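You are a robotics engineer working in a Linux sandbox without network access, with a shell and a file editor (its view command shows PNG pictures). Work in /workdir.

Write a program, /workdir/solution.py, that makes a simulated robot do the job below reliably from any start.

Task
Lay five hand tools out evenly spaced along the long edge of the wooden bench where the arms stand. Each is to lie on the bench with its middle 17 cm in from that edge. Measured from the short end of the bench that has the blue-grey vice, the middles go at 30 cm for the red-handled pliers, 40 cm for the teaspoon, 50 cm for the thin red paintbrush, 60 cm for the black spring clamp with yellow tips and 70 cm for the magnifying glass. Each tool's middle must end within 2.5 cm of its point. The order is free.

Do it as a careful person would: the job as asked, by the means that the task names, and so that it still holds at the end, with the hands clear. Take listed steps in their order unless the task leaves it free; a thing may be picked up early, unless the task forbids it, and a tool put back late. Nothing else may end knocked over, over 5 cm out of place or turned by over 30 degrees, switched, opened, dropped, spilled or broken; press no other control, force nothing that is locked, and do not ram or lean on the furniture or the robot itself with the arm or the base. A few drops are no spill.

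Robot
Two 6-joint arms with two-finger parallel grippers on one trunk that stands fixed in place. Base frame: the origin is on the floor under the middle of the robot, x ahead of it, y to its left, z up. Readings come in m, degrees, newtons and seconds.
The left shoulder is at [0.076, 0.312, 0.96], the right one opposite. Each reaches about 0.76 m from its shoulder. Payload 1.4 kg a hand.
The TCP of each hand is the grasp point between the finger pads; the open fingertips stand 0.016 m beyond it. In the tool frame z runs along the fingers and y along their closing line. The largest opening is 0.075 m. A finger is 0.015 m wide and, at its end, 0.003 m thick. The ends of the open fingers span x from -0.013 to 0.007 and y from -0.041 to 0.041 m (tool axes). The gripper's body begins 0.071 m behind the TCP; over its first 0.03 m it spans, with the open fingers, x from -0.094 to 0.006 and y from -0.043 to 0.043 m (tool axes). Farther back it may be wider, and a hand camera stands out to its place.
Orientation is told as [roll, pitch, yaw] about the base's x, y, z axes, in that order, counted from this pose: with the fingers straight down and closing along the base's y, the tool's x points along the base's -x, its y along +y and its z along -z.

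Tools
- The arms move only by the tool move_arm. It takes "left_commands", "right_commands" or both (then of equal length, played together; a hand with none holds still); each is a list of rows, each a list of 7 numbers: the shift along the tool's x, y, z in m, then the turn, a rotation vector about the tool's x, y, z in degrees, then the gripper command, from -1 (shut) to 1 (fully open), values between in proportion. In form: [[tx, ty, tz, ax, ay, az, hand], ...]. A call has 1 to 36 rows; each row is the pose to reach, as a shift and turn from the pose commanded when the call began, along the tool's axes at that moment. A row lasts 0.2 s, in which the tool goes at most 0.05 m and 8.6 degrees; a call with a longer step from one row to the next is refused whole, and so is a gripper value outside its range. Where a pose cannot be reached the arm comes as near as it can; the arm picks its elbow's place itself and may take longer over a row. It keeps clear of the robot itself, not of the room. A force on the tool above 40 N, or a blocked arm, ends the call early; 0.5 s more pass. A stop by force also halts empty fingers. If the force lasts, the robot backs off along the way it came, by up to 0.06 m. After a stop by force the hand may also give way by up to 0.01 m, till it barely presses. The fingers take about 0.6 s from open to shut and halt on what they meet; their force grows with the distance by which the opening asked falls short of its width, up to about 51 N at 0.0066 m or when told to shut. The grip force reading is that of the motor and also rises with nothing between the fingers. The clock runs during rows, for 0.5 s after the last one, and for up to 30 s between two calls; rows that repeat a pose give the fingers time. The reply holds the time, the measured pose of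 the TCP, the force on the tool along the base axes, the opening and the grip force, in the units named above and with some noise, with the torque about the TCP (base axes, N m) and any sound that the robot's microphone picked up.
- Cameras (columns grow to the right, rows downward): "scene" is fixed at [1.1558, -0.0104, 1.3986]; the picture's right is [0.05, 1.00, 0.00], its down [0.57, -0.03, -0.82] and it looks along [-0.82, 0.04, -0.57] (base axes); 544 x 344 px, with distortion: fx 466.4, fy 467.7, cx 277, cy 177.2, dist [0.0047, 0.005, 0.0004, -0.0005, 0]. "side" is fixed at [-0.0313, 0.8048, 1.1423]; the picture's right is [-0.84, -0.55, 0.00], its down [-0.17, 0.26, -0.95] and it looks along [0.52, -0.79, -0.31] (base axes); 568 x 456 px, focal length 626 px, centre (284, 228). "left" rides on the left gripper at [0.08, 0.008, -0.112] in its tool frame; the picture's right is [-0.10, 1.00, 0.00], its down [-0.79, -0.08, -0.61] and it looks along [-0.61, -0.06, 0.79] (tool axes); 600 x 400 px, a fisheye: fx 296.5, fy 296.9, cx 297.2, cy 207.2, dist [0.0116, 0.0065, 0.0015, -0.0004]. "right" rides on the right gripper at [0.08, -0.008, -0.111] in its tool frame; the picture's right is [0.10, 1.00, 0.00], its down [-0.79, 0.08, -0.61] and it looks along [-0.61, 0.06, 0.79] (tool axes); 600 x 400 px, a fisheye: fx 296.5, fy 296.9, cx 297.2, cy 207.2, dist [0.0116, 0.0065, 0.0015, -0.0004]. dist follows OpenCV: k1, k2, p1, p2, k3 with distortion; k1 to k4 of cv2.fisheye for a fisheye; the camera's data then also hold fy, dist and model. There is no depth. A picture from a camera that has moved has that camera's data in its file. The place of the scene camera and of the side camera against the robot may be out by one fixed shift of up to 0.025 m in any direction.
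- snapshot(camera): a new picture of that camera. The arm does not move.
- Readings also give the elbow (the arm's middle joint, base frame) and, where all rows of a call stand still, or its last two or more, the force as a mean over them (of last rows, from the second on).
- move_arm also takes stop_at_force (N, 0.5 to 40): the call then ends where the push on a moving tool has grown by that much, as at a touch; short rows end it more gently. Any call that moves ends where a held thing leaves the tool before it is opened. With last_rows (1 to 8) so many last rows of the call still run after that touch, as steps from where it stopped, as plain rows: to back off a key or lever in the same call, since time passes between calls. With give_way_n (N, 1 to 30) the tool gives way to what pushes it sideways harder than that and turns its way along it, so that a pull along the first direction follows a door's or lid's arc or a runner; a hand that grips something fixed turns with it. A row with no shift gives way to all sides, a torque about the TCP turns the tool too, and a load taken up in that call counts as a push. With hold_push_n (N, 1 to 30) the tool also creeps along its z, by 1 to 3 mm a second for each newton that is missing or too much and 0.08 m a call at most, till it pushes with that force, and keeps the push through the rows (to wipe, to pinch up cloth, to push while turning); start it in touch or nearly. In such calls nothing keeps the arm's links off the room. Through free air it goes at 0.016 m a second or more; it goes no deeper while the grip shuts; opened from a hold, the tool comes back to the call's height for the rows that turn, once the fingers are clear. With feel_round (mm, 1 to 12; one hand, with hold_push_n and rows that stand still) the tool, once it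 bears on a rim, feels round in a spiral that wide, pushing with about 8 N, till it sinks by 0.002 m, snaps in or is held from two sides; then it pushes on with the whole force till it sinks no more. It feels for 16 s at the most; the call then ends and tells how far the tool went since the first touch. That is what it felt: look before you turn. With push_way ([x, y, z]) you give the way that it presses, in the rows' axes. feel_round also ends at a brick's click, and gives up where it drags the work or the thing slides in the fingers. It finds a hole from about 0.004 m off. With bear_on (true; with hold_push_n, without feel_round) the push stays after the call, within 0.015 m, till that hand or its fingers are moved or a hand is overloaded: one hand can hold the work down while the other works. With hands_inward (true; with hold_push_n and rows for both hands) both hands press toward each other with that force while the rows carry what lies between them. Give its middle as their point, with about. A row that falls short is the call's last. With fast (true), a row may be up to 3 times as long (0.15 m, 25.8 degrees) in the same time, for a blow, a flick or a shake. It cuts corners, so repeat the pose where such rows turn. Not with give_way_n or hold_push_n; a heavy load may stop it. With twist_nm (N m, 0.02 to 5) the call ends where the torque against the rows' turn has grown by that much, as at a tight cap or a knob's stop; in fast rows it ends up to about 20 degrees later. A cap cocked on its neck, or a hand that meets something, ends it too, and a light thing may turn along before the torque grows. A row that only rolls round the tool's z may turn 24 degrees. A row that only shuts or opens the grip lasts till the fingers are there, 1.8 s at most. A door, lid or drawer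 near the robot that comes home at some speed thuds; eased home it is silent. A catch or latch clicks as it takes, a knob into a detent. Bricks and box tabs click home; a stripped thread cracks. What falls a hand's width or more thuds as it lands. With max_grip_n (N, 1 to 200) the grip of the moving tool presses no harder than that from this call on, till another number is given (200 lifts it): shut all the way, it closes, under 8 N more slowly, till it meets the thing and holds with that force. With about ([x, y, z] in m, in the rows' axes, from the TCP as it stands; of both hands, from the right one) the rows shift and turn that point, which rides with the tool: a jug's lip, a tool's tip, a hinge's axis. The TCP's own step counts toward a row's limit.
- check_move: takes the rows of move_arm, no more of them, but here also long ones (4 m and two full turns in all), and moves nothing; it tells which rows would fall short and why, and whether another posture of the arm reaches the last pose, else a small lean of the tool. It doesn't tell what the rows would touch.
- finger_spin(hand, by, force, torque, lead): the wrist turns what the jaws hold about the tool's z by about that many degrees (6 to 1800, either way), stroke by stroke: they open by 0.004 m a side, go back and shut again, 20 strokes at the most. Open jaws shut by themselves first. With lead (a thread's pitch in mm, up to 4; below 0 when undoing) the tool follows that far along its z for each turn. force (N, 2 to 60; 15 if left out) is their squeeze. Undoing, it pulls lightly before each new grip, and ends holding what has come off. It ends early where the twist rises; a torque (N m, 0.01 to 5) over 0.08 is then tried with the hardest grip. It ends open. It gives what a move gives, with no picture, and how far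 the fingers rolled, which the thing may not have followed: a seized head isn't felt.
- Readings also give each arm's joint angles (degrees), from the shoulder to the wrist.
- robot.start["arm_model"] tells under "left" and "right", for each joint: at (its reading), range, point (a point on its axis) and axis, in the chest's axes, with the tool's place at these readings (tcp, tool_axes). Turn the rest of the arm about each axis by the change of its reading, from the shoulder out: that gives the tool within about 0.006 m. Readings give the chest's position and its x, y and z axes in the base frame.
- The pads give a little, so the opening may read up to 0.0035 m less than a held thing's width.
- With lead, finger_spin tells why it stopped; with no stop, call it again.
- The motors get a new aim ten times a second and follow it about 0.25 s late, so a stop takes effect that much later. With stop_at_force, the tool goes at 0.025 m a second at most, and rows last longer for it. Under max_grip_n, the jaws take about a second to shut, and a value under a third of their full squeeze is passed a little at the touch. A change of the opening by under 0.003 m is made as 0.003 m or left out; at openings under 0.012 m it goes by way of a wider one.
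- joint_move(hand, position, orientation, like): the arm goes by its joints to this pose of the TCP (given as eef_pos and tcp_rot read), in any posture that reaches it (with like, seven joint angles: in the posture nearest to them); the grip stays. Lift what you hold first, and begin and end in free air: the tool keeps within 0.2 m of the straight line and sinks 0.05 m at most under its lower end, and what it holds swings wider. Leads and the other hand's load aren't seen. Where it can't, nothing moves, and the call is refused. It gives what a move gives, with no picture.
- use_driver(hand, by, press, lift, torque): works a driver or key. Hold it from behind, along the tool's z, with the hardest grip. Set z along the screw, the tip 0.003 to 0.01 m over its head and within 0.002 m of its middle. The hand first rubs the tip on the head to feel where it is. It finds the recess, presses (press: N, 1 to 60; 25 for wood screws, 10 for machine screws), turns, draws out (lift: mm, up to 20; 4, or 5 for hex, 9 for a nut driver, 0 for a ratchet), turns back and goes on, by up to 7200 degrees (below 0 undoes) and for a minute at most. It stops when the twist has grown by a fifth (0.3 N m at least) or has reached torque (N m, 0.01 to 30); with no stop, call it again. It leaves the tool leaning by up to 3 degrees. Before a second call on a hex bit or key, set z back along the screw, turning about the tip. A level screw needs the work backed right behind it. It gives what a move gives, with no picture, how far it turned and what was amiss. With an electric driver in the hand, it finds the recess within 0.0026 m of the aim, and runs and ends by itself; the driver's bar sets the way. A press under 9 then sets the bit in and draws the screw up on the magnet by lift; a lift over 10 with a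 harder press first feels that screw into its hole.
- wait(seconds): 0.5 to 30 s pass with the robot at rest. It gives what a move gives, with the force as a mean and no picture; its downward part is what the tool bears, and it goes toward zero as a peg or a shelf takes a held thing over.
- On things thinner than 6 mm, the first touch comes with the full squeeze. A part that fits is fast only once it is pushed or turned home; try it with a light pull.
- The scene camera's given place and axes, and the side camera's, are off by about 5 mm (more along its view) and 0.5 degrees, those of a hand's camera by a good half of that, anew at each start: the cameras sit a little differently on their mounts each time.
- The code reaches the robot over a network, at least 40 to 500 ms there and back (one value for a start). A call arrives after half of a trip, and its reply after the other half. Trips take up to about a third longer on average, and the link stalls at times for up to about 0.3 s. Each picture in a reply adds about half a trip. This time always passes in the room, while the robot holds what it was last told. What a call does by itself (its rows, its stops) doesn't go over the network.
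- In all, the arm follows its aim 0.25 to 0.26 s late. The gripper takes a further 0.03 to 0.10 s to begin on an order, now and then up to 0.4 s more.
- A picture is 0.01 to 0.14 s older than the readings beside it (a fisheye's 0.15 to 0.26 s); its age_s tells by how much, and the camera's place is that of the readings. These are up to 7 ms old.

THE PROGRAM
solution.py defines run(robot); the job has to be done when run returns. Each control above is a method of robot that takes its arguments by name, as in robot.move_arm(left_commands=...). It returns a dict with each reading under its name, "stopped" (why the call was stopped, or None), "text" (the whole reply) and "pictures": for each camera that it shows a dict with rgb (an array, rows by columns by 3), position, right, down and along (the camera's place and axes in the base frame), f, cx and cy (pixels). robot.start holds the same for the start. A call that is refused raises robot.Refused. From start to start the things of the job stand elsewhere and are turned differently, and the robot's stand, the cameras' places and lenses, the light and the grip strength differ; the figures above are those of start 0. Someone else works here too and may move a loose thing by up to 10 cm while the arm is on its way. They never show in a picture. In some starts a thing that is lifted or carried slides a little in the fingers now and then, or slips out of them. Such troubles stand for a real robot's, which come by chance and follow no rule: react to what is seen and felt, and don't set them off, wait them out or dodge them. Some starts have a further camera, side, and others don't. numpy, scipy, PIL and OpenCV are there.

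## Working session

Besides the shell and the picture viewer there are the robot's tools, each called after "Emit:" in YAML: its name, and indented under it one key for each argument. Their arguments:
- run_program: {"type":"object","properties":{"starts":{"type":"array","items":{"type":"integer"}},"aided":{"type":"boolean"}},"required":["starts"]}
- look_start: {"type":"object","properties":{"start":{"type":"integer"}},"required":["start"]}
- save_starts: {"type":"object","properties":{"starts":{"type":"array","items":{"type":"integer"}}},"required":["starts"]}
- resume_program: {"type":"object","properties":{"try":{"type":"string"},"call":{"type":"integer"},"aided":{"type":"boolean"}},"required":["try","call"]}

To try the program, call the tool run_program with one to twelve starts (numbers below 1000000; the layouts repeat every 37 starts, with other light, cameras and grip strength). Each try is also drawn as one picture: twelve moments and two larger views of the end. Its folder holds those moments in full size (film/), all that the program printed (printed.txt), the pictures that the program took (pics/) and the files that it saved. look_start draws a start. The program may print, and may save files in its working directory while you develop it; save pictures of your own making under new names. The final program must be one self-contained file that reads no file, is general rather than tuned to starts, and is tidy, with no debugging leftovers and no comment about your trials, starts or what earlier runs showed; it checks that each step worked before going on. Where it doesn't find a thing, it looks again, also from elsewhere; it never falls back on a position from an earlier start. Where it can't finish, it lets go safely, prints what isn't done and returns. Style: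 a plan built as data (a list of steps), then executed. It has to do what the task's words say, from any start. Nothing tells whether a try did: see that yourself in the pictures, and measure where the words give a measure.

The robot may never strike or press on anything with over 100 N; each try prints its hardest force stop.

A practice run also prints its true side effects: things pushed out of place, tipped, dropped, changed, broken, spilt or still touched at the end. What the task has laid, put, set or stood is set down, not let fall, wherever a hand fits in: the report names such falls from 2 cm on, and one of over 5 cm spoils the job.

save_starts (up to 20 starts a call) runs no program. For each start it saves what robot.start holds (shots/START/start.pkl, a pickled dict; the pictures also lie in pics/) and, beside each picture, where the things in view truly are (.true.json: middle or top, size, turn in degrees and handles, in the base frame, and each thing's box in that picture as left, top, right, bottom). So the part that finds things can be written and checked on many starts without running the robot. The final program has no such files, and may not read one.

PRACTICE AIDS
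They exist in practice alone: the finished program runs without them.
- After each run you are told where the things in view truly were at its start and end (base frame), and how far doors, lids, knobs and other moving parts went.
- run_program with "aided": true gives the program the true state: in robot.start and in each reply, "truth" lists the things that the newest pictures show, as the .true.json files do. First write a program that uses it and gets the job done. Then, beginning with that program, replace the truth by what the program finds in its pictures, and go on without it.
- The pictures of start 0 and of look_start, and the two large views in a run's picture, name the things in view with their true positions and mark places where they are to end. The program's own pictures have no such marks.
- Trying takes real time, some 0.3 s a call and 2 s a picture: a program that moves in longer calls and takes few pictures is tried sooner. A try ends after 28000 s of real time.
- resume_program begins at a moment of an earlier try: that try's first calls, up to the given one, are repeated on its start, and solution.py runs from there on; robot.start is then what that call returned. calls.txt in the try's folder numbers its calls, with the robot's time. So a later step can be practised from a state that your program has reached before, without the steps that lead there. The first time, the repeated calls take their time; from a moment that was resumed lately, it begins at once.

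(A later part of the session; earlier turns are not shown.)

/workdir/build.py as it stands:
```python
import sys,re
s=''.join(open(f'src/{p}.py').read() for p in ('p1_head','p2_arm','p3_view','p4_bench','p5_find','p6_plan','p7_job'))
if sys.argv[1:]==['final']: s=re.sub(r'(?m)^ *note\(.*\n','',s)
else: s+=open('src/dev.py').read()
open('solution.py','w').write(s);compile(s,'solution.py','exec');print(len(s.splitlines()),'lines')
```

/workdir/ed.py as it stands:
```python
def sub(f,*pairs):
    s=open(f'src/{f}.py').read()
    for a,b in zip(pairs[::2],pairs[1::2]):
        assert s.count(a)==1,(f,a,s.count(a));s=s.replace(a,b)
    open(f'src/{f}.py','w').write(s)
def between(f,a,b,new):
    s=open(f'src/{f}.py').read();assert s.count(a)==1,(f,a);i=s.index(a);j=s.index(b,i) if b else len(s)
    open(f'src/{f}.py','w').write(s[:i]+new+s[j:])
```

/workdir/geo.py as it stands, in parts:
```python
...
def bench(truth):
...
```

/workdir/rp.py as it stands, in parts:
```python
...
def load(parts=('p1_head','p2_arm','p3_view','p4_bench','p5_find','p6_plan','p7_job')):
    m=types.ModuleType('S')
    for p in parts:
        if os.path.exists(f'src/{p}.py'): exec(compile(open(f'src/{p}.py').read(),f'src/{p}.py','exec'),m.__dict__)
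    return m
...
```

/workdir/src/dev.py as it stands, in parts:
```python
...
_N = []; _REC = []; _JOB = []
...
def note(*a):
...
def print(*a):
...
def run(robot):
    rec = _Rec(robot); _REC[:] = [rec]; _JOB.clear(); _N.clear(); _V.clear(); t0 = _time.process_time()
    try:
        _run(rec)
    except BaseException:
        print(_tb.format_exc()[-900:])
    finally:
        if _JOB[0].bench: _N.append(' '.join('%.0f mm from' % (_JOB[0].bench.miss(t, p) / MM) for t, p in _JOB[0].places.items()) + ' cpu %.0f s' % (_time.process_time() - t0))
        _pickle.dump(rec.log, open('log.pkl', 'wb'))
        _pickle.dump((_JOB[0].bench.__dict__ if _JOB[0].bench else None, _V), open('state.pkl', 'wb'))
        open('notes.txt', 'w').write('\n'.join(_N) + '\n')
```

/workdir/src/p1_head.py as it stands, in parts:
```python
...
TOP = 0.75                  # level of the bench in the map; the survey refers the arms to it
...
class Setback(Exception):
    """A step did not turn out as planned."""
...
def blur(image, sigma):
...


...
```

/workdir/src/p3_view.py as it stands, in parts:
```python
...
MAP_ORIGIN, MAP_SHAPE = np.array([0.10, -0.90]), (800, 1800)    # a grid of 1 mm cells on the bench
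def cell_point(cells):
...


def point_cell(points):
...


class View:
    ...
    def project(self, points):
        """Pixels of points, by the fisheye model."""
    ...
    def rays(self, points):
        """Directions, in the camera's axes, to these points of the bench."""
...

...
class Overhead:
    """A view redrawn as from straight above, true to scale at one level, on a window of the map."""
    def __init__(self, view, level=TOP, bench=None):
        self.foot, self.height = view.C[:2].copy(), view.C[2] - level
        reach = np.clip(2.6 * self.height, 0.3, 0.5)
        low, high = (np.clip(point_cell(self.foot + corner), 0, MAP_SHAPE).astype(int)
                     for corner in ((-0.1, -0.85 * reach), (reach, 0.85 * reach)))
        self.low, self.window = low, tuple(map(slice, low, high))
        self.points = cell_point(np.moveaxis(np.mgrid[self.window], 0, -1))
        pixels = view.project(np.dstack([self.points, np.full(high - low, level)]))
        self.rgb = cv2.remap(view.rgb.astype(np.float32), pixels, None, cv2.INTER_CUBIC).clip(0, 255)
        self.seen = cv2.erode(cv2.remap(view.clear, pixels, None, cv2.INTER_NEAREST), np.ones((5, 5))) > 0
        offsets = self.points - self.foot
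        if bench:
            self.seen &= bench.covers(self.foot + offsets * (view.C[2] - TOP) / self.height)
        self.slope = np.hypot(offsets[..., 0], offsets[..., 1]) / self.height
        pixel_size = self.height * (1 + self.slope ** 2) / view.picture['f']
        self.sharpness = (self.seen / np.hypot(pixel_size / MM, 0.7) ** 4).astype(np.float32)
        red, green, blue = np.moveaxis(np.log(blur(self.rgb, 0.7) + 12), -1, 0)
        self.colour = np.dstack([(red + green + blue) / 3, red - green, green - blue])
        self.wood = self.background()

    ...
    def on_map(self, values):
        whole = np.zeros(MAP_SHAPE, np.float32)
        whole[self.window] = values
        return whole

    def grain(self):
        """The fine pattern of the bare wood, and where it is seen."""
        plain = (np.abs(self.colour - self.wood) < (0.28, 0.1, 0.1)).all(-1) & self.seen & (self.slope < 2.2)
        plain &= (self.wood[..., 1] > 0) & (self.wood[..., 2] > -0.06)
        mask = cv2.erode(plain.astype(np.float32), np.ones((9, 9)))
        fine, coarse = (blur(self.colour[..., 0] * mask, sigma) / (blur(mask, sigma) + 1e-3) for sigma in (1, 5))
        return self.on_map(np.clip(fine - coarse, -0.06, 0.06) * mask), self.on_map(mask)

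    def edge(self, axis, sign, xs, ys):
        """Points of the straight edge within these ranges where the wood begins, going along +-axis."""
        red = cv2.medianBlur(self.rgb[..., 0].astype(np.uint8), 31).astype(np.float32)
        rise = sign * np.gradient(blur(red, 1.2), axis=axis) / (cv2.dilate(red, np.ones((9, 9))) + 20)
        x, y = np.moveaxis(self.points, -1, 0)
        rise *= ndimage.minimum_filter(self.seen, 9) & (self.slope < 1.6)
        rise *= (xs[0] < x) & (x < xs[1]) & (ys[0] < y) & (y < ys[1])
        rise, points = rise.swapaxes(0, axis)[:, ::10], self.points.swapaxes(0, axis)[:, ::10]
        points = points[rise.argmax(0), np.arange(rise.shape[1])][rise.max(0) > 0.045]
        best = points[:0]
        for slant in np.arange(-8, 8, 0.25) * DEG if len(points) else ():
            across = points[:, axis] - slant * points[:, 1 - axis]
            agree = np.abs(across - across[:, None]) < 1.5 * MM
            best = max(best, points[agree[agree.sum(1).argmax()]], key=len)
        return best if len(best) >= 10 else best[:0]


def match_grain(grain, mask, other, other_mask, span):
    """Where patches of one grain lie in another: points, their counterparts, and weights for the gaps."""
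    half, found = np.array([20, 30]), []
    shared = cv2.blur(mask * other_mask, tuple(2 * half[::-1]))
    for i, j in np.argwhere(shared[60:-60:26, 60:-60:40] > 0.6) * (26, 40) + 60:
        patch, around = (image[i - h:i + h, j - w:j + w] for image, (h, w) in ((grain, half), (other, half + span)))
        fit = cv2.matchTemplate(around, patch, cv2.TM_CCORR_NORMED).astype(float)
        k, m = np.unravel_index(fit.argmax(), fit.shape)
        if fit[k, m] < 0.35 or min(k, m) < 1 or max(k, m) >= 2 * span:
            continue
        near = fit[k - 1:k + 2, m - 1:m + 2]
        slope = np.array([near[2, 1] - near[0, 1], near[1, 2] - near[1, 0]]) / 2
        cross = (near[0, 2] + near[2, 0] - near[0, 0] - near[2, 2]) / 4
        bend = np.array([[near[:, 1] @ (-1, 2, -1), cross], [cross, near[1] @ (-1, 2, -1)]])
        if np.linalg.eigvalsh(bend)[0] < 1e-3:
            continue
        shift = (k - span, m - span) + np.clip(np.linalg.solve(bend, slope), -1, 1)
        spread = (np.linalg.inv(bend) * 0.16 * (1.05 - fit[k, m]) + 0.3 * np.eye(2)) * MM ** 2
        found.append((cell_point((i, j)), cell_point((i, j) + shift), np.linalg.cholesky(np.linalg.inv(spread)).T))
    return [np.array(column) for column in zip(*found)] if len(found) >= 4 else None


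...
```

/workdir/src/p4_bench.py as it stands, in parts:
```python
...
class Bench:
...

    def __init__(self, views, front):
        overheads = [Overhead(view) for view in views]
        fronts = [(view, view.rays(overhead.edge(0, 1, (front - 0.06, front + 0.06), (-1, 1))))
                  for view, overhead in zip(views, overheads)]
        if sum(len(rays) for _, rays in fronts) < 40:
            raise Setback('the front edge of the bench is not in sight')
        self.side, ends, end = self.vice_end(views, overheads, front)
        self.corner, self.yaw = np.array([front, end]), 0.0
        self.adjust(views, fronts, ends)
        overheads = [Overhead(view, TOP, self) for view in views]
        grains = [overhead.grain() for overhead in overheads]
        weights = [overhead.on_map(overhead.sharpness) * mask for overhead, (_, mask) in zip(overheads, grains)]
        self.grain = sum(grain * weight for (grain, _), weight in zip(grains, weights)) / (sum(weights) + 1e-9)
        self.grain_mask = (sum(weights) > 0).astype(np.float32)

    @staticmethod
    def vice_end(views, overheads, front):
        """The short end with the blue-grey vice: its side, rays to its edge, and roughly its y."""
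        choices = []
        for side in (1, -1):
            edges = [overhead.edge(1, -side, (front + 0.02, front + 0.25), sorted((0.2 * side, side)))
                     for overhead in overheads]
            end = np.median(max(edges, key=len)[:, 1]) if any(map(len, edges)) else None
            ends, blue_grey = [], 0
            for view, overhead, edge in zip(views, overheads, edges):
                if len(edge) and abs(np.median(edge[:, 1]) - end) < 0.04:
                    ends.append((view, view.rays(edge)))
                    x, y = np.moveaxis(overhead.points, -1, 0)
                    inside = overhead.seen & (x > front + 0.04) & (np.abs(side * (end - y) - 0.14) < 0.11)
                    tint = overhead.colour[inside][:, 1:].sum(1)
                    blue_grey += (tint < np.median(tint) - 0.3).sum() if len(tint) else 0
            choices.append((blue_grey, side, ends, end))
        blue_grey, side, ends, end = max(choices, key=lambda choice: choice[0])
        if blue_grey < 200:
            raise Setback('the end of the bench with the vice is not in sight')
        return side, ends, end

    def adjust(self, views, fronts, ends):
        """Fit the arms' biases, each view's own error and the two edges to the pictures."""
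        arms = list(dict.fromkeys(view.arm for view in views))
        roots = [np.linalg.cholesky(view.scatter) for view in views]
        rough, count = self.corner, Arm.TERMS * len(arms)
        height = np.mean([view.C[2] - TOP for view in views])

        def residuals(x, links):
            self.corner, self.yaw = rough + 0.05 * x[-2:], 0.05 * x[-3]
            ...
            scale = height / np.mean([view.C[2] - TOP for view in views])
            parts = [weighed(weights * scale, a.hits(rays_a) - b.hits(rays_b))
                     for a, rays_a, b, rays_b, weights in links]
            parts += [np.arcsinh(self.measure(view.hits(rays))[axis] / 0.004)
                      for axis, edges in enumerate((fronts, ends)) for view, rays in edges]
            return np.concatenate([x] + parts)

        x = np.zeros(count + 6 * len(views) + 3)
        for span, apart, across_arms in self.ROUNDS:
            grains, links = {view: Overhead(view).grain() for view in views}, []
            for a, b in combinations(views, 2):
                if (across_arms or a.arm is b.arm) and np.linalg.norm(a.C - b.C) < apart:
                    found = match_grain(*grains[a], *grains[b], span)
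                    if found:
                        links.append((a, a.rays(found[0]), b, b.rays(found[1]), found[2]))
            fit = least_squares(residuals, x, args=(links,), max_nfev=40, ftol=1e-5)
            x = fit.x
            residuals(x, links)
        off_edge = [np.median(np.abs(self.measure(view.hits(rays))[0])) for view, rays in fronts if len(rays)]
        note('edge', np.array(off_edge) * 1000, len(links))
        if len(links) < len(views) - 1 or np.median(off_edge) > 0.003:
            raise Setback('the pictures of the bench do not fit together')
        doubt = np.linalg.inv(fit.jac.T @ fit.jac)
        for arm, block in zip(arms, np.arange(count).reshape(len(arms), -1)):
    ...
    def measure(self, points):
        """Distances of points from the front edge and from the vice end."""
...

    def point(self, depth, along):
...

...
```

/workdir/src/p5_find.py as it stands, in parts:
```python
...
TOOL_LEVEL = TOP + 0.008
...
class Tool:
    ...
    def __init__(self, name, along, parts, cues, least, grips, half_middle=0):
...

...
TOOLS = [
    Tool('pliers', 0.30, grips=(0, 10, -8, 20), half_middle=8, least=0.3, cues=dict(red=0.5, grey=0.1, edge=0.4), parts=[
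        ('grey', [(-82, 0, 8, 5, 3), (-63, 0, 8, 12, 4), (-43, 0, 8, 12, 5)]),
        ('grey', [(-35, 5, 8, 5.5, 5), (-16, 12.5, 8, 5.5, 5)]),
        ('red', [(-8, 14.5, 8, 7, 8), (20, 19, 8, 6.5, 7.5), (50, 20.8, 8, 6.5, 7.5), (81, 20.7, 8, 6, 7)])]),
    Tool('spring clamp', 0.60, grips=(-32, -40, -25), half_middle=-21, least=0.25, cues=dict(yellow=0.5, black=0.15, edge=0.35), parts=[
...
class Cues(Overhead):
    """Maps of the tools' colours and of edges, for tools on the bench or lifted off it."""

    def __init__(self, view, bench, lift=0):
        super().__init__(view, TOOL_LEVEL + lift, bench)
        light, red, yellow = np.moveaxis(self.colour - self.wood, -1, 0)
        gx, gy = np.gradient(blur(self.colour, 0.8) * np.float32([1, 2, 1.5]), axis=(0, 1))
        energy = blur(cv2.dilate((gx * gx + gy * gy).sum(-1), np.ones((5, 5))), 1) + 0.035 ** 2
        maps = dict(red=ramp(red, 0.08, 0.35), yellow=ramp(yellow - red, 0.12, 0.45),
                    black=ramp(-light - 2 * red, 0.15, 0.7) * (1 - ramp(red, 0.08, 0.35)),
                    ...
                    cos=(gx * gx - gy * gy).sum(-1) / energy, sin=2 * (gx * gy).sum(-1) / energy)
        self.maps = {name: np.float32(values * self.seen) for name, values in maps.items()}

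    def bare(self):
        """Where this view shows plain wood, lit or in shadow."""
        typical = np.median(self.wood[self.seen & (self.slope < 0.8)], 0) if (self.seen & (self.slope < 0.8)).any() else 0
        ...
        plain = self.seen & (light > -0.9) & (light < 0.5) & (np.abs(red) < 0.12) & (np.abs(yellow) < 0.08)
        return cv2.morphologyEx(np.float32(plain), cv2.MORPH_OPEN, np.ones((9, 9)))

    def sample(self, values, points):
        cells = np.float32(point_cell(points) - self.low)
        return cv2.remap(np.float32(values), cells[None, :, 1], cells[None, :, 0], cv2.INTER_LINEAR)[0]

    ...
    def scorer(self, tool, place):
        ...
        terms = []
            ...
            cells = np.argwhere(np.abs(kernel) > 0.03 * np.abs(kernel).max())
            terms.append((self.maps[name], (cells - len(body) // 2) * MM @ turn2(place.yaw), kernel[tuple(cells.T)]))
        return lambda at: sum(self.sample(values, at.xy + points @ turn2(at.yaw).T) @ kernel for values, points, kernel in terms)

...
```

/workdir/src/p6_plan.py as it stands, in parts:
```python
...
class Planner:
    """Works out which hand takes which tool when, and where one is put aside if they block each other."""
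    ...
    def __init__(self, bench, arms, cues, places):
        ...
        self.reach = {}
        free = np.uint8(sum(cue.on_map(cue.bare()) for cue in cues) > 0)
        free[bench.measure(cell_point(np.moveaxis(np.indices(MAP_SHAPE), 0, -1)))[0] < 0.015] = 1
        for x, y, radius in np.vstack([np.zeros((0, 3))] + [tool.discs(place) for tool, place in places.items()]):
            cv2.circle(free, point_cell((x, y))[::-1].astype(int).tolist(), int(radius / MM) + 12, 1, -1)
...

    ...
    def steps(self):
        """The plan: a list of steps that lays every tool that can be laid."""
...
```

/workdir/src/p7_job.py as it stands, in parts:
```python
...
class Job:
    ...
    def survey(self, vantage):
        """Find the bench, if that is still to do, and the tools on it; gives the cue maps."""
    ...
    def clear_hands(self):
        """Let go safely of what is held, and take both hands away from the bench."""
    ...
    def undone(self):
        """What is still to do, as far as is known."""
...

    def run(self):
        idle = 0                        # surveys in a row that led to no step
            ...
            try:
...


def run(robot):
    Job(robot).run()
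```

Emit:
run_program:
  starts: [2,3,4,5,6,7,9,16]
  aided: true

```text
start 2: the program ran to its end; ended at 581 s after 320 calls; force stops 0; side effects: none; picture: runs/007_start2/film.png
truly, at the start (base frame, m): pliers middle [0.55, 0.224, 0.758], turned 160.0 degrees; bare bench strip top [0.505, -0.2, 0.75], turned 90.0 degrees; teaspoon middle [0.56, 0.106, 0.757], turned -165.0 degrees; flux brush middle [0.559, 0.014, 0.753], turned 160.0 degrees; spring clamp middle [0.498, -0.159, 0.763], turned -165.0 degrees; magnifying glass middle [0.504, -0.379, 0.759], turned -145.0 degrees; lilac case lid middle [0.722, -0.047, 0.822], turned to -0.0 degrees (shut 0.0, open 105.0); steel heat shield middle [0.739, -0.195, 0.785], turned 90.0 degrees; lilac case middle [0.722, -0.047, 0.784], turned 90.0 degrees
truly, at the end (base frame, m): pliers middle [0.549, 0.29, 0.758], turned 180.0 degrees; bare bench strip top [0.505, -0.2, 0.75], turned 90.0 degrees; teaspoon middle [0.551, 0.187, 0.757], turned 180.0 degrees; flux brush middle [0.545, 0.088, 0.753], turned 179.0 degrees; spring clamp middle [0.548, -0.023, 0.763], turned 179.0 degrees; magnifying glass middle [0.542, -0.114, 0.759], turned -178.0 degrees
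truly, parts that move: lilac case lid turns from 0 (shut) to 105 (open) degrees: -0 at the start, -0 to -0 on the way, -0 at the end; vice jaw slides from 0 (shut) to 38 (open) mm: 0 at the start, 0 to 0 on the way, 0 at the end; torch gas knob turns from 0 (shut) to 120 (open) degrees: 0 at the start, 0 to 0 on the way, 0 at the end; torch igniter button slides from 0 (shut) to 5 (open) mm: -0 at the start, -0 to -0 on the way, -0 at the end; third hand swivel turns from -80 (shut) to 80 (open) degrees: 0 at the start, 0 to 0 on the way, 0 at the end; third hand arm turns from -25 (shut) to 50 (open) degrees: 0 at the start, 0 to 0 on the way, 0 at the end; third hand jaw turns from 0 (shut) to 10 (open) degrees: -0 at the start, -0 to -0 on the way, -0 at the end
76 the left arm was stopped: stopped in row 4 (left hand): the held thing left the tool.
174 the spring clamp is not where it was.
245 the right arm was stopped: stopped in row 9 (right hand): the held thing left the tool.
320 Done: all five tools lie in the row.

start 3: the program ran to its end; ended at 342 s after 206 calls; force stops 0; side effects: none; picture: runs/007_start3/film.png
truly, at the start (base frame, m): pliers middle [0.416, 0.313, 0.758], turned 160.0 degrees; bare bench strip top [0.455, -0.15, 0.75], turned 90.0 degrees; teaspoon middle [0.394, 0.182, 0.757], turned -165.0 degrees; flux brush middle [0.481, 0.062, 0.753], turned 160.0 degrees; spring clamp middle [0.403, -0.066, 0.763], turned -165.0 degrees; magnifying glass middle [0.478, -0.248, 0.759], turned -145.0 degrees; butane can middle [0.63, 0.3, 0.833], turned 90.0 degrees; ring cone middle [0.65, 0.4, 0.789], turned 90.0 degrees; lilac case lid middle [0.672, 0.004, 0.822], turned to -0.0 degrees (shut 0.0, open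 105.0); steel heat shield middle [0.689, -0.145, 0.785], turned 90.0 degrees; lilac case middle [0.671, 0.004, 0.784], turned 90.0 degrees
truly, at the end (base frame, m): pliers middle [0.494, 0.342, 0.758], turned -180.0 degrees; bare bench strip top [0.455, -0.15, 0.75], turned 90.0 degrees; teaspoon middle [0.5, 0.237, 0.757], turned 179.0 degrees; flux brush middle [0.494, 0.137, 0.753], turned -180.0 degrees; spring clamp middle [0.498, 0.027, 0.763], turned -180.0 degrees; magnifying glass middle [0.489, -0.062, 0.759], turned -179.0 degrees; butane can middle [0.63, 0.3, 0.833], turned 90.0 degrees; ring cone middle [0.65, 0.4, 0.789], turned 90.0 degrees
truly, parts that move: lilac case lid turns from 0 (shut) to 105 (open) degrees: -0 at the start, -0 to -0 on the way, -0 at the end; vice jaw slides from 0 (shut) to 38 (open) mm: 0 at the start, 0 to 0 on the way, 0 at the end; torch igniter button slides from 0 (shut) to 5 (open) mm: -0 at the start, -0 to -0 on the way, -0 at the end; torch gas knob turns from 0 (shut) to 120 (open) degrees: 0 at the start, 0 to 0 on the way, 0 at the end; third hand swivel turns from -80 (shut) to 80 (open) degrees: 0 at the start, 0 to 0 on the way, 0 at the end; third hand arm turns from -25 (shut) to 50 (open) degrees: 0 at the start, 0 to 0 on the way, 0 at the end; third hand jaw turns from 0 (shut) to 10 (open) degrees: -0 at the start, -0 to -0 on the way, -0 at the end
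206 Done: all five tools lie in the row.

start 4: the program did not end by itself; ended at 49 s after 27 calls; force stops 0; side effects: none; picture: runs/007_start4/film.png
truly, at the start (base frame, m): pliers middle [0.455, 0.215, 0.758], turned 160.0 degrees; bare bench strip top [0.455, -0.25, 0.75], turned 90.0 degrees; teaspoon middle [0.433, 0.037, 0.757], turned -165.0 degrees; flux brush middle [0.507, -0.059, 0.753], turned 160.0 degrees; spring clamp middle [0.413, -0.19, 0.763], turned -165.0 degrees; magnifying glass middle [0.512, -0.399, 0.759], turned -145.0 degrees; lilac case lid middle [0.672, -0.096, 0.822], turned to -0.0 degrees (shut 0.0, open 105.0); steel heat shield middle [0.689, -0.245, 0.785], turned 90.0 degrees; lilac case middle [0.672, -0.096, 0.784], turned 90.0 degrees
truly, at the end (base frame, m): pliers middle [0.455, 0.215, 0.758], turned 160.0 degrees; bare bench strip top [0.455, -0.25, 0.75], turned 90.0 degrees; teaspoon middle [0.433, 0.037, 0.757], turned -165.0 degrees; flux brush middle [0.507, -0.059, 0.753], turned 160.0 degrees; spring clamp middle [0.413, -0.19, 0.763], turned -165.0 degrees; magnifying glass middle [0.512, -0.399, 0.759], turned -145.0 degrees; butane can middle [0.63, 0.2, 0.833], turned 90.0 degrees; ring cone middle [0.65, 0.3, 0.789], turned 90.0 degrees; vice jaw middle [0.724, 0.44, 0.803], slid to 0.0 (shut 0.0, open 0.038); lilac case lid middle [0.672, -0.096, 0.822], turned to -0.0 degrees (shut 0.0, open 105.0); lilac case middle [0.672, -0.096, 0.784], turned 90.0 degrees; torch gas knob middle [0.815, 0.1, 0.875], turned to 0.0 degrees (shut 0.0, open 120.0); butane blowtorch middle [0.815, 0.06, 0.821], turned 90.0 degrees; torch igniter button middle [0.815, 0.075, 0.897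], slid to -0.0 (shut 0.0, open 0.005); silver ingot middle [0.84, 0.23, 0.76], turned 170.0 degrees; silver disc middle [0.837, 0.275, 0.755], turned 90.0 degrees
truly, parts that move: lilac case lid turns from 0 (shut) to 105 (open) degrees: -0 at the start, -0 to -0 on the way, -0 at the end; vice jaw slides from 0 (shut) to 38 (open) mm: 0 at the start, 0 to 0 on the way, 0 at the end; torch gas knob turns from 0 (shut) to 120 (open) degrees: 0 at the start, 0 to 0 on the way, 0 at the end; torch igniter button slides from 0 (shut) to 5 (open) mm: -0 at the start, -0 to -0 on the way, -0 at the end

start 5: the program ran to its end; ended at 558 s after 348 calls; force stops 0; side effects: none; picture: runs/007_start5/film.png
truly, at the start (base frame, m): pliers middle [0.448, 0.19, 0.758], turned 160.0 degrees; bare bench strip top [0.405, -0.25, 0.75], turned 90.0 degrees; teaspoon middle [0.46, 0.083, 0.757], turned -165.0 degrees; flux brush middle [0.38, -0.049, 0.753], turned 160.0 degrees; spring clamp middle [0.432, -0.154, 0.763], turned -165.0 degrees; magnifying glass middle [0.411, -0.328, 0.759], turned -145.0 degrees; lilac case lid middle [0.622, -0.097, 0.822], turned to -0.0 degrees (shut 0.0, open 105.0); steel heat shield middle [0.639, -0.245, 0.785], turned 90.0 degrees; lilac case middle [0.622, -0.097, 0.784], turned 90.0 degrees; vice jaw middle [0.674, 0.44, 0.803], slid to 0.0 (shut 0.0, open 0.038); ring cone middle [0.6, 0.3, 0.789], turned 90.0 degrees; quench bowl middle [0.655, -0.375, 0.773], turned 90.0 degrees; third hand swivel middle [0.74, -0.271, 0.818], turned to 0.0 degrees (shut -80.0, open 80.0); butane can middle [0.58, 0.2, 0.833], turned 90.0 degrees; third hand stand middle [0.74, -0.272, 0.781], turned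 90.0 degrees; vice crank middle [0.749, 0.457, 0.797], turned to 0.0 degrees (shut 0.0, open 3420.0)
truly, at the end (base frame, m): pliers middle [0.449, 0.241, 0.758], turned 180.0 degrees; bare bench strip top [0.405, -0.25, 0.75], turned 90.0 degrees; teaspoon middle [0.448, 0.139, 0.757], turned -177.0 degrees; flux brush middle [0.449, 0.038, 0.753], turned 180.0 degrees; spring clamp middle [0.45, -0.072, 0.763], turned -180.0 degrees; magnifying glass middle [0.443, -0.165, 0.759], turned -179.0 degrees; butane can middle [0.58, 0.2, 0.833], turned 90.0 degrees; ring cone middle [0.6, 0.3, 0.789], turned 90.0 degrees; steel heat shield middle [0.639, -0.245, 0.785], turned 90.0 degrees; quench bowl middle [0.655, -0.375, 0.773], turned 90.0 degrees; vice jaw middle [0.674, 0.44, 0.803], slid to 0.0 (shut 0.0, open 0.038)
truly, parts that move: lilac case lid turns from 0 (shut) to 105 (open) degrees: -0 at the start, -0 to -0 on the way, -0 at the end; vice jaw slides from 0 (shut) to 38 (open) mm: 0 at the start, 0 to 0 on the way, 0 at the end; third hand swivel turns from -80 (shut) to 80 (open) degrees: 0 at the start, 0 to 0 on the way, 0 at the end; vice crank turns from 0 (shut) to 3420 (open) degrees: 0 at the start, 0 to 0 on the way, 0 at the end; third hand arm turns from -25 (shut) to 50 (open) degrees: 0 at the start, 0 to 0 on the way, 0 at the end; torch gas knob turns from 0 (shut) to 120 (open) degrees: 0 at the start, 0 to 0 on the way, 0 at the end; torch igniter button slides from 0 (shut) to 5 (open) mm: -0 at the start, -0 to -0 on the way, -0 at the end; third hand jaw turns from 0 (shut) to 10 (open) degrees: -0 at the start, -0 to -0 on the way, -0 at the end
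73 the left arm was stopped: stopped in row 4 (left hand): the held thing left the tool.
348 Done: all five tools lie in the row.

start 6: the program did not end by itself; ended at 29 s after 26 calls; force stops 0; side effects: none; picture: runs/007_start6/film.png
truly, at the start (base frame, m): pliers middle [0.454, 0.25, 0.758], turned 160.0 degrees; bare bench strip top [0.405, -0.2, 0.75], turned 90.0 degrees; teaspoon middle [0.419, 0.133, 0.757], turned -165.0 degrees; flux brush middle [0.371, -0.036, 0.753], turned 160.0 degrees; spring clamp middle [0.336, -0.145, 0.763], turned -165.0 degrees; magnifying glass middle [0.361, -0.318, 0.759], turned -145.0 degrees; butane can middle [0.58, 0.25, 0.833], turned 90.0 degrees; ring cone middle [0.6, 0.35, 0.789], turned 90.0 degrees; lilac case lid middle [0.622, -0.046, 0.822], turned to -0.0 degrees (shut 0.0, open 105.0); lilac case middle [0.622, -0.046, 0.784], turned 90.0 degrees; steel heat shield middle [0.639, -0.195, 0.785], turned 90.0 degrees
truly, at the end (base frame, m): pliers middle [0.454, 0.25, 0.758], turned 160.0 degrees; bare bench strip top [0.405, -0.2, 0.75], turned 90.0 degrees; teaspoon middle [0.419, 0.133, 0.757], turned -165.0 degrees; flux brush middle [0.371, -0.036, 0.753], turned 160.0 degrees; spring clamp middle [0.336, -0.145, 0.763], turned -165.0 degrees; magnifying glass middle [0.361, -0.318, 0.759], turned -145.0 degrees; butane can middle [0.58, 0.25, 0.833], turned 90.0 degrees; ring cone middle [0.6, 0.35, 0.789], turned 90.0 degrees; brush pot middle [0.61, -0.58, 0.792], turned 90.0 degrees; quench bowl middle [0.655, -0.325, 0.773], turned 90.0 degrees
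truly, parts that move: lilac case lid turns from 0 (shut) to 105 (open) degrees: -0 at the start, -0 to -0 on the way, -0 at the end; vice jaw slides from 0 (shut) to 38 (open) mm: 0 at the start, 0 to 0 on the way, 0 at the end

start 7: the program did not end by itself; ended at 121 s after 84 calls; force stops 0; side effects: none; picture: runs/007_start7/film.png
truly, at the start (base frame, m): pliers middle [0.446, 0.277, 0.758], turned 160.0 degrees; bare bench strip top [0.455, -0.15, 0.75], turned 90.0 degrees; teaspoon middle [0.463, 0.132, 0.757], turned -165.0 degrees; flux brush middle [0.443, 0.048, 0.753], turned 160.0 degrees; spring clamp middle [0.445, -0.161, 0.763], turned -165.0 degrees; magnifying glass middle [0.481, -0.336, 0.759], turned -145.0 degrees
truly, at the end (base frame, m): pliers middle [0.499, 0.342, 0.758], turned -180.0 degrees; bare bench strip top [0.455, -0.15, 0.75], turned 90.0 degrees; teaspoon middle [0.513, 0.118, 0.757], turned -165.0 degrees; flux brush middle [0.443, 0.048, 0.753], turned 160.0 degrees; spring clamp middle [0.445, -0.161, 0.763], turned -165.0 degrees; magnifying glass middle [0.481, -0.336, 0.759], turned -145.0 degrees; butane can middle [0.63, 0.3, 0.833], turned 90.0 degrees
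truly, parts that move: lilac case lid turns from 0 (shut) to 105 (open) degrees: -0 at the start, -0 to -0 on the way, -0 at the end; vice jaw slides from 0 (shut) to 38 (open) mm: 0 at the start, 0 to 0 on the way, 0 at the end; torch gas knob turns from 0 (shut) to 120 (open) degrees: 0 at the start, 0 to 0 on the way, 0 at the end; torch igniter button slides from 0 (shut) to 5 (open) mm: -0 at the start, -0 to -0 on the way, -0 at the end; third hand swivel turns from -80 (shut) to 80 (open) degrees: 0 at the start, 0 to 0 on the way, 0 at the end; third hand arm turns from -25 (shut) to 50 (open) degrees: 0 at the start, 0 to 0 on the way, 0 at the end
62 the teaspoon is not where it was.

start 9: the program ran to its end; ended at 327 s after 208 calls; force stops 0; side effects: none; picture: runs/007_start9/film.png
truly, at the start (base frame, m): pliers middle [0.482, 0.229, 0.758], turned 160.0 degrees; bare bench strip top [0.505, -0.2, 0.75], turned 90.0 degrees; teaspoon middle [0.467, 0.112, 0.757], turned -165.0 degrees; flux brush middle [0.532, 0.007, 0.753], turned 160.0 degrees; spring clamp middle [0.473, -0.119, 0.763], turned -165.0 degrees; magnifying glass middle [0.507, -0.335, 0.759], turned -145.0 degrees; butane can middle [0.68, 0.25, 0.833], turned 90.0 degrees; ring cone middle [0.7, 0.35, 0.789], turned 90.0 degrees
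truly, at the end (base frame, m): pliers middle [0.542, 0.293, 0.758], turned 180.0 degrees; bare bench strip top [0.505, -0.2, 0.75], turned 90.0 degrees; teaspoon middle [0.549, 0.19, 0.757], turned -178.0 degrees; flux brush middle [0.548, 0.089, 0.753], turned 179.0 degrees; spring clamp middle [0.548, -0.02, 0.763], turned -180.0 degrees; magnifying glass middle [0.543, -0.108, 0.759], turned -180.0 degrees
truly, parts that move: lilac case lid turns from 0 (shut) to 105 (open) degrees: -0 at the start, -0 to -0 on the way, -0 at the end; vice jaw slides from 0 (shut) to 38 (open) mm: 0 at the start, 0 to 0 on the way, 0 at the end; torch igniter button slides from 0 (shut) to 5 (open) mm: -0 at the start, -0 to -0 on the way, -0 at the end; third hand swivel turns from -80 (shut) to 80 (open) degrees: 0 at the start, 0 to 0 on the way, 0 at the end; torch gas knob turns from 0 (shut) to 120 (open) degrees: 0 at the start, 0 to 0 on the way, 0 at the end; third hand arm turns from -25 (shut) to 50 (open) degrees: 0 at the start, 0 to 0 on the way, 0 at the end; third hand jaw turns from 0 (shut) to 10 (open) degrees: -0 at the start, -0 to -0 on the way, -0 at the end; vice crank turns from 0 (shut) to 3420 (open) degrees: 0 at the start, 0 to 0 on the way, 0 at the end
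208 Done: all five tools lie in the row.

start 16: the program did not end by itself; ended at 313 s after 207 calls; force stops 0; side effects: none; picture: runs/007_start16/film.png
truly, at the start (base frame, m): pliers middle [0.475, 0.365, 0.758], turned 160.0 degrees; bare bench strip top [0.455, -0.15, 0.75], turned 90.0 degrees; teaspoon middle [0.571, 0.182, 0.757], turned -165.0 degrees; flux brush middle [0.459, 0.085, 0.753], turned 160.0 degrees; spring clamp middle [0.41, -0.063, 0.763], turned -165.0 degrees; magnifying glass middle [0.492, -0.23, 0.759], turned -145.0 degrees; lilac case lid middle [0.672, 0.003, 0.822], turned to -0.0 degrees (shut 0.0, open 105.0)
truly, at the end (base frame, m): pliers middle [0.497, 0.346, 0.758], turned -180.0 degrees; bare bench strip top [0.455, -0.15, 0.75], turned 90.0 degrees; teaspoon middle [0.501, 0.243, 0.757], turned 180.0 degrees; flux brush middle [0.495, 0.143, 0.753], turned 180.0 degrees; spring clamp middle [0.497, 0.03, 0.763], turned -180.0 degrees; magnifying glass middle [0.491, -0.058, 0.759], turned -179.0 degrees; butane can middle [0.63, 0.3, 0.833], turned 90.0 degrees; ring cone middle [0.65, 0.4, 0.789], turned 90.0 degrees; brush pot middle [0.66, -0.53, 0.792], turned 90.0 degrees
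truly, parts that move: lilac case lid turns from 0 (shut) to 105 (open) degrees: -0 at the start, -0 to -0 on the way, -0 at the end; vice jaw slides from 0 (shut) to 38 (open) mm: 0 at the start, 0 to 0 on the way, 0 at the end; torch gas knob turns from 0 (shut) to 120 (open) degrees: 0 at the start, 0 to 0 on the way, 0 at the end; torch igniter button slides from 0 (shut) to 5 (open) mm: -0 at the start, -0 to -0 on the way, -0 at the end; third hand swivel turns from -80 (shut) to 80 (open) degrees: 0 at the start, 0 to 0 on the way, 0 at the end; third hand arm turns from -25 (shut) to 50 (open) degrees: 0 at the start, 0 to 0 on the way, 0 at the end; third hand jaw turns from 0 (shut) to 10 (open) degrees: -0 at the start, -0 to -0 on the way, -0 at the end; vice crank turns from 0 (shut) to 3420 (open) degrees: 0 at the start, 0 to 0 on the way, 0 at the end
```

```bash
cd /workdir; for s in 4 6 7 16; do echo == $s; ls runs/007_start$s | tr '\n' ' '; tail -c 600 runs/007_start$s/printed.txt; tail -n 3 runs/007_start$s/calls.txt | cut -c1-200; done; free -m; cat /sys/fs/cgroup/memory.max /sys/fs/cgroup/memory.events /sys/fs/cgroup/memory.peak 2>/dev/null; dmesg 2>/dev/null | tail -5; df -h /workdir /tmp; du -sh runs; ps aux --sort=-rss | head -5 | cut -c1-200
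```

```text
== 4
calls.txt film film.png pics printed.txt solution.py 25 30.1 s snapshot
26 31.9 s move_arm
27 49.1 s move_arm
== 6
calls.txt film film.png pics printed.txt solution.py 24 27.1 s move_arm
25 27.2 s snapshot
26 28.6 s move_arm
== 7
calls.txt film film.png pics printed.txt solution.py 62 the teaspoon is not where it was.
82 117.8 s move_arm
83 118.3 s snapshot
84 120.7 s move_arm
== 16
calls.txt film film.png pics printed.txt solution.py 205 310.6 s move_arm
206 310.8 s snapshot
207 312.7 s move_arm
               total        used        free      shared  buff/cache   available
Mem:            3984         350        3327          13         527        3634
Swap:              0           0           0
Filesystem      Size  Used Avail Use% Mounted on
/dev/vda        252G  2.9G   79G   4% /
/dev/vda        252G  2.9G   79G   4% /
1.4G	runs
USER       PID %CPU %MEM    VSZ   RSS TTY      STAT START   TIME COMMAND
root         1  0.5  0.3  65180 13148 ?        S<Ll 05:59   0:43 /process_api --firecracker-init --addr 0.0.0.0:2024 --max-ws-buffer-size 32768 --block-local-connections --log-vsock-port 5002 --contro
agent    25617  0.0  0.1   7112  4228 ?        R    08:05   0:00 ps aux --sort=-rss
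agent    25619  0.0  0.0   7696  3368 ?        S    08:05   0:00 cut -c1-200
```

```bash
cd /workdir && sed -i "s/    m=types.ModuleType('S')/    m=types.ModuleType('S');m.note=lambda *a:None/" rp.py && python t16.py 4
```

```text
92 MB (peak 92)
loaded 112 MB (peak 170)
bench 320 MB (peak 678) 8.471743037000001
cues 550 MB (peak 678) 0.7779235199999999
search 561 MB (peak 678) 5.224526538999999
plan 551 MB (peak 678) 0.5914128690000009
```

```bash
cd /workdir && cat > e1.py <<'E'
from ed import *
sub('p3_view',"""        self.points = cell_point(np.moveaxis(np.mgrid[self.window], 0, -1))
        pixels = view.project(np.dstack([self.points, np.full(high - low, level)]))
""","""        self.points = np.float32(cell_point(np.moveaxis(np.mgrid[self.window], 0, -1)))
        pixels = np.vstack([view.project(np.insert(rows, 2, level, -1)) for rows in np.array_split(self.points, 8)])
""",
"offsets = self.points - self.foot\n","offsets = self.points - np.float32(self.foot)\n",
"self.foot, self.height = view.C[:2].copy(), view.C[2] - level","self.foot, self.height = view.C[:2].copy(), float(view.C[2] - level)",
"whole = np.zeros(MAP_SHAPE, np.float32)","whole = np.zeros(MAP_SHAPE, values.dtype)",
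"return self.on_map(np.clip(fine - coarse, -0.06, 0.06) * mask), self.on_map(mask)","return self.on_map(np.float16(np.clip(fine - coarse, -0.06, 0.06) * mask)), self.on_map(mask > 0)",
"points = points[rise.argmax(0), np.arange(rise.shape[1])][rise.max(0) > 0.045]","points = points[rise.argmax(0), np.arange(rise.shape[1])][rise.max(0) > 0.045].astype(float)",
"shared = cv2.blur(mask * other_mask,","shared = cv2.blur(np.float32(mask & other_mask),",
"cv2.matchTemplate(around, patch,","cv2.matchTemplate(np.float32(around), np.float32(patch),")
between('p4_bench',"    def __init__(self, views, front):","    def adjust(",'''    def __init__(self, views, front):
        fronts = [(view, view.rays(Overhead(view).edge(0, 1, (front - 0.06, front + 0.06), (-1, 1)))) for view in views]
        if sum(len(rays) for _, rays in fronts) < 40:
            raise Setback('the front edge of the bench is not in sight')
        blue_grey, self.side, ends, end = max(self.short_end(views, front, side) for side in (1, -1))
        if blue_grey < 200:
            raise Setback('the end of the bench with the vice is not in sight')
        self.corner, self.yaw = np.array([front, end]), 0.0
        self.adjust(views, fronts, ends)
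        self.grain, total = np.zeros((2, *MAP_SHAPE), np.float32)
        for view in views:
            overhead = Overhead(view, TOP, self)
            grain, mask = overhead.grain()
            weight = overhead.on_map(overhead.sharpness) * mask
            self.grain += grain * weight
            total += weight
        self.grain, self.grain_mask = self.grain / (total + 1e-9), total > 0

    @staticmethod
    def short_end(views, front, side):
        """How much of the vice's blue-grey shows at this side's end; the side, rays to that edge and roughly its y."""
        sightings = []
        for view in views:
            overhead = Overhead(view)
            edge = overhead.edge(1, -side, (front + 0.02, front + 0.25), sorted((0.2 * side, side)))
            if len(edge):
                end, (x, y) = np.median(edge[:, 1]), np.moveaxis(overhead.points, -1, 0)
                inside = overhead.seen & (x > front + 0.04) & (np.abs(side * (end - y) - 0.14) < 0.11)
                tint = overhead.colour[inside][:, 1:].sum(1)
                sightings.append((view, view.rays(edge), end, (tint < np.median(tint) - 0.3).sum() if len(tint) else 0))
        if not sightings:
            return 0, side, [], None
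        end = max(sightings, key=lambda sighting: len(sighting[1]))[2]
        sightings = [sighting for sighting in sightings if abs(sighting[2] - end) < 0.04]
        return sum(sighting[3] for sighting in sightings), side, [sighting[:2] for sighting in sightings], end

''')
sub('p4_bench',"""            grains, links = {view: Overhead(view).grain() for view in views}, []
            for a, b in combinations(views, 2):
                if (across_arms or a.arm is b.arm) and np.linalg.norm(a.C - b.C) < apart:
                    found = match_grain(*grains[a], *grains[b], span)
                    if found:
                        links.append((a, a.rays(found[0]), b, b.rays(found[1]), found[2]))
""","""            links = self.links(views, span, apart, across_arms)
""","    def adjust(",'''    @staticmethod
    def links(views, span, apart, across_arms):
        """For pairs of views, their rays to the same patches of grain."""
        grains, links = {view: Overhead(view).grain() for view in views}, []
        for a, b in combinations(views, 2):
            if (across_arms or a.arm is b.arm) and np.linalg.norm(a.C - b.C) < apart:
                found = match_grain(*grains[a], *grains[b], span)
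                if found:
                    links.append((a, a.rays(found[0]), b, b.rays(found[1]), found[2]))
        return links

    def adjust(''',
"""        for span, apart, across_arms in self.ROUNDS:
            links = self.links(views, span, apart, across_arms)
""","""        for limits in self.ROUNDS:
            links = self.links(views, *limits)
""")
sub('p5_find','''    def __init__(self, view, bench, lift=0):
        super().__init__(view, TOOL_LEVEL + lift, bench)
''','''    def __init__(self, view, bench):
        super().__init__(view, TOOL_LEVEL, bench)
''',"Maps of the tools' colours and of edges, for tools on the bench or lifted off it.","Maps of the tools' colours, of edges and of bare wood, at the level of the tools.",
"""        self.maps = {name: np.float32(values * self.seen) for name, values in maps.items()}

    def bare(self):
""","""        self.maps = {name: np.float16(values * self.seen) for name, values in maps.items()}
        self.bare = self.bare_wood()
        del self.rgb, self.colour, self.wood, self.points, self.slope       # bulky, and a survey keeps many cues

    def bare_wood(self):
""","cv2.morphologyEx(np.float32(plain), cv2.MORPH_OPEN","cv2.morphologyEx(np.uint8(plain), cv2.MORPH_OPEN",
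"terms.append((self.maps[name], ","terms.append((np.float32(self.maps[name]), ",
"cv2.remap(np.float32(values), cells","cv2.remap(np.asarray(values, np.float32), cells")
sub('p6_plan',"""        free = np.uint8(sum(cue.on_map(cue.bare()) for cue in cues) > 0)
        free[bench.measure(cell_point(np.moveaxis(np.indices(MAP_SHAPE), 0, -1)))[0] < 0.015] = 1
""","""        free = np.uint8(sum(cue.on_map(cue.bare) for cue in cues) > 0)
        before_bench = [bench.point(*corner) for corner in ((0.015, -1), (0.015, 2), (-1, 2), (-1, -1))]
        cv2.fillConvexPoly(free, point_cell(before_bench)[:, ::-1].astype(np.int32), 1)
""")
between('p7_job',"    def run(self):","def run(robot)",'''    def plan(self, vantage, patient):
        """Survey the bench and list the steps to take; none yet while patient and a tool has not been found."""
        cues = self.survey(vantage)
        if patient and len(self.places) < len(TOOLS):
            return []
        return Planner(self.bench, self.arms, cues, self.places).steps()

    def run(self):
        idle = 0                        # surveys in a row that led to no step
        for vantage in islice(cycle(self.VANTAGES), self.ROUNDS):
            try:
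                self.clear_hands()
                plan = self.plan(vantage, patient=idle == 0)
                note('plan', plan)
                if not self.undone():
                    print('Done: all five tools lie in the row.')
                    return
                idle = 0 if plan else idle + 1
                if idle > len(self.VANTAGES):
                    break
                for step in plan:
                    getattr(self, step.action)(step.move)
            except Setback as setback:
                print(f'Looking again: {setback}.')
        with suppress(Setback):
            self.clear_hands()
        print('Not done: ' + (', '.join(self.undone()) or 'the last check of the row') + '.')


''')
sub('dev',"""        _pickle.dump(rec.log""","""        _N.append('peak %d MB' % (__import__('resource').getrusage(0).ru_maxrss // 1024))
        _pickle.dump(rec.log""")
E
python e1.py && python build.py && python t16.py 4;  MALLOC_ARENA_MAX=1 python t16.py 4
```

```text
1115 lines
92 MB (peak 92)
loaded 112 MB (peak 154)
bench 189 MB (peak 223) 8.657570306
cues 279 MB (peak 279) 0.8942869200000008
search 306 MB (peak 329) 5.823904448
plan 307 MB (peak 329) 0.4565655900000003
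92 MB (peak 92)
loaded 112 MB (peak 154)
bench 182 MB (peak 228) 8.862729647
cues 276 MB (peak 276) 0.9107341800000004
search 305 MB (peak 327) 6.291081417999999
plan 306 MB (peak 327) 0.47580626999999964
```

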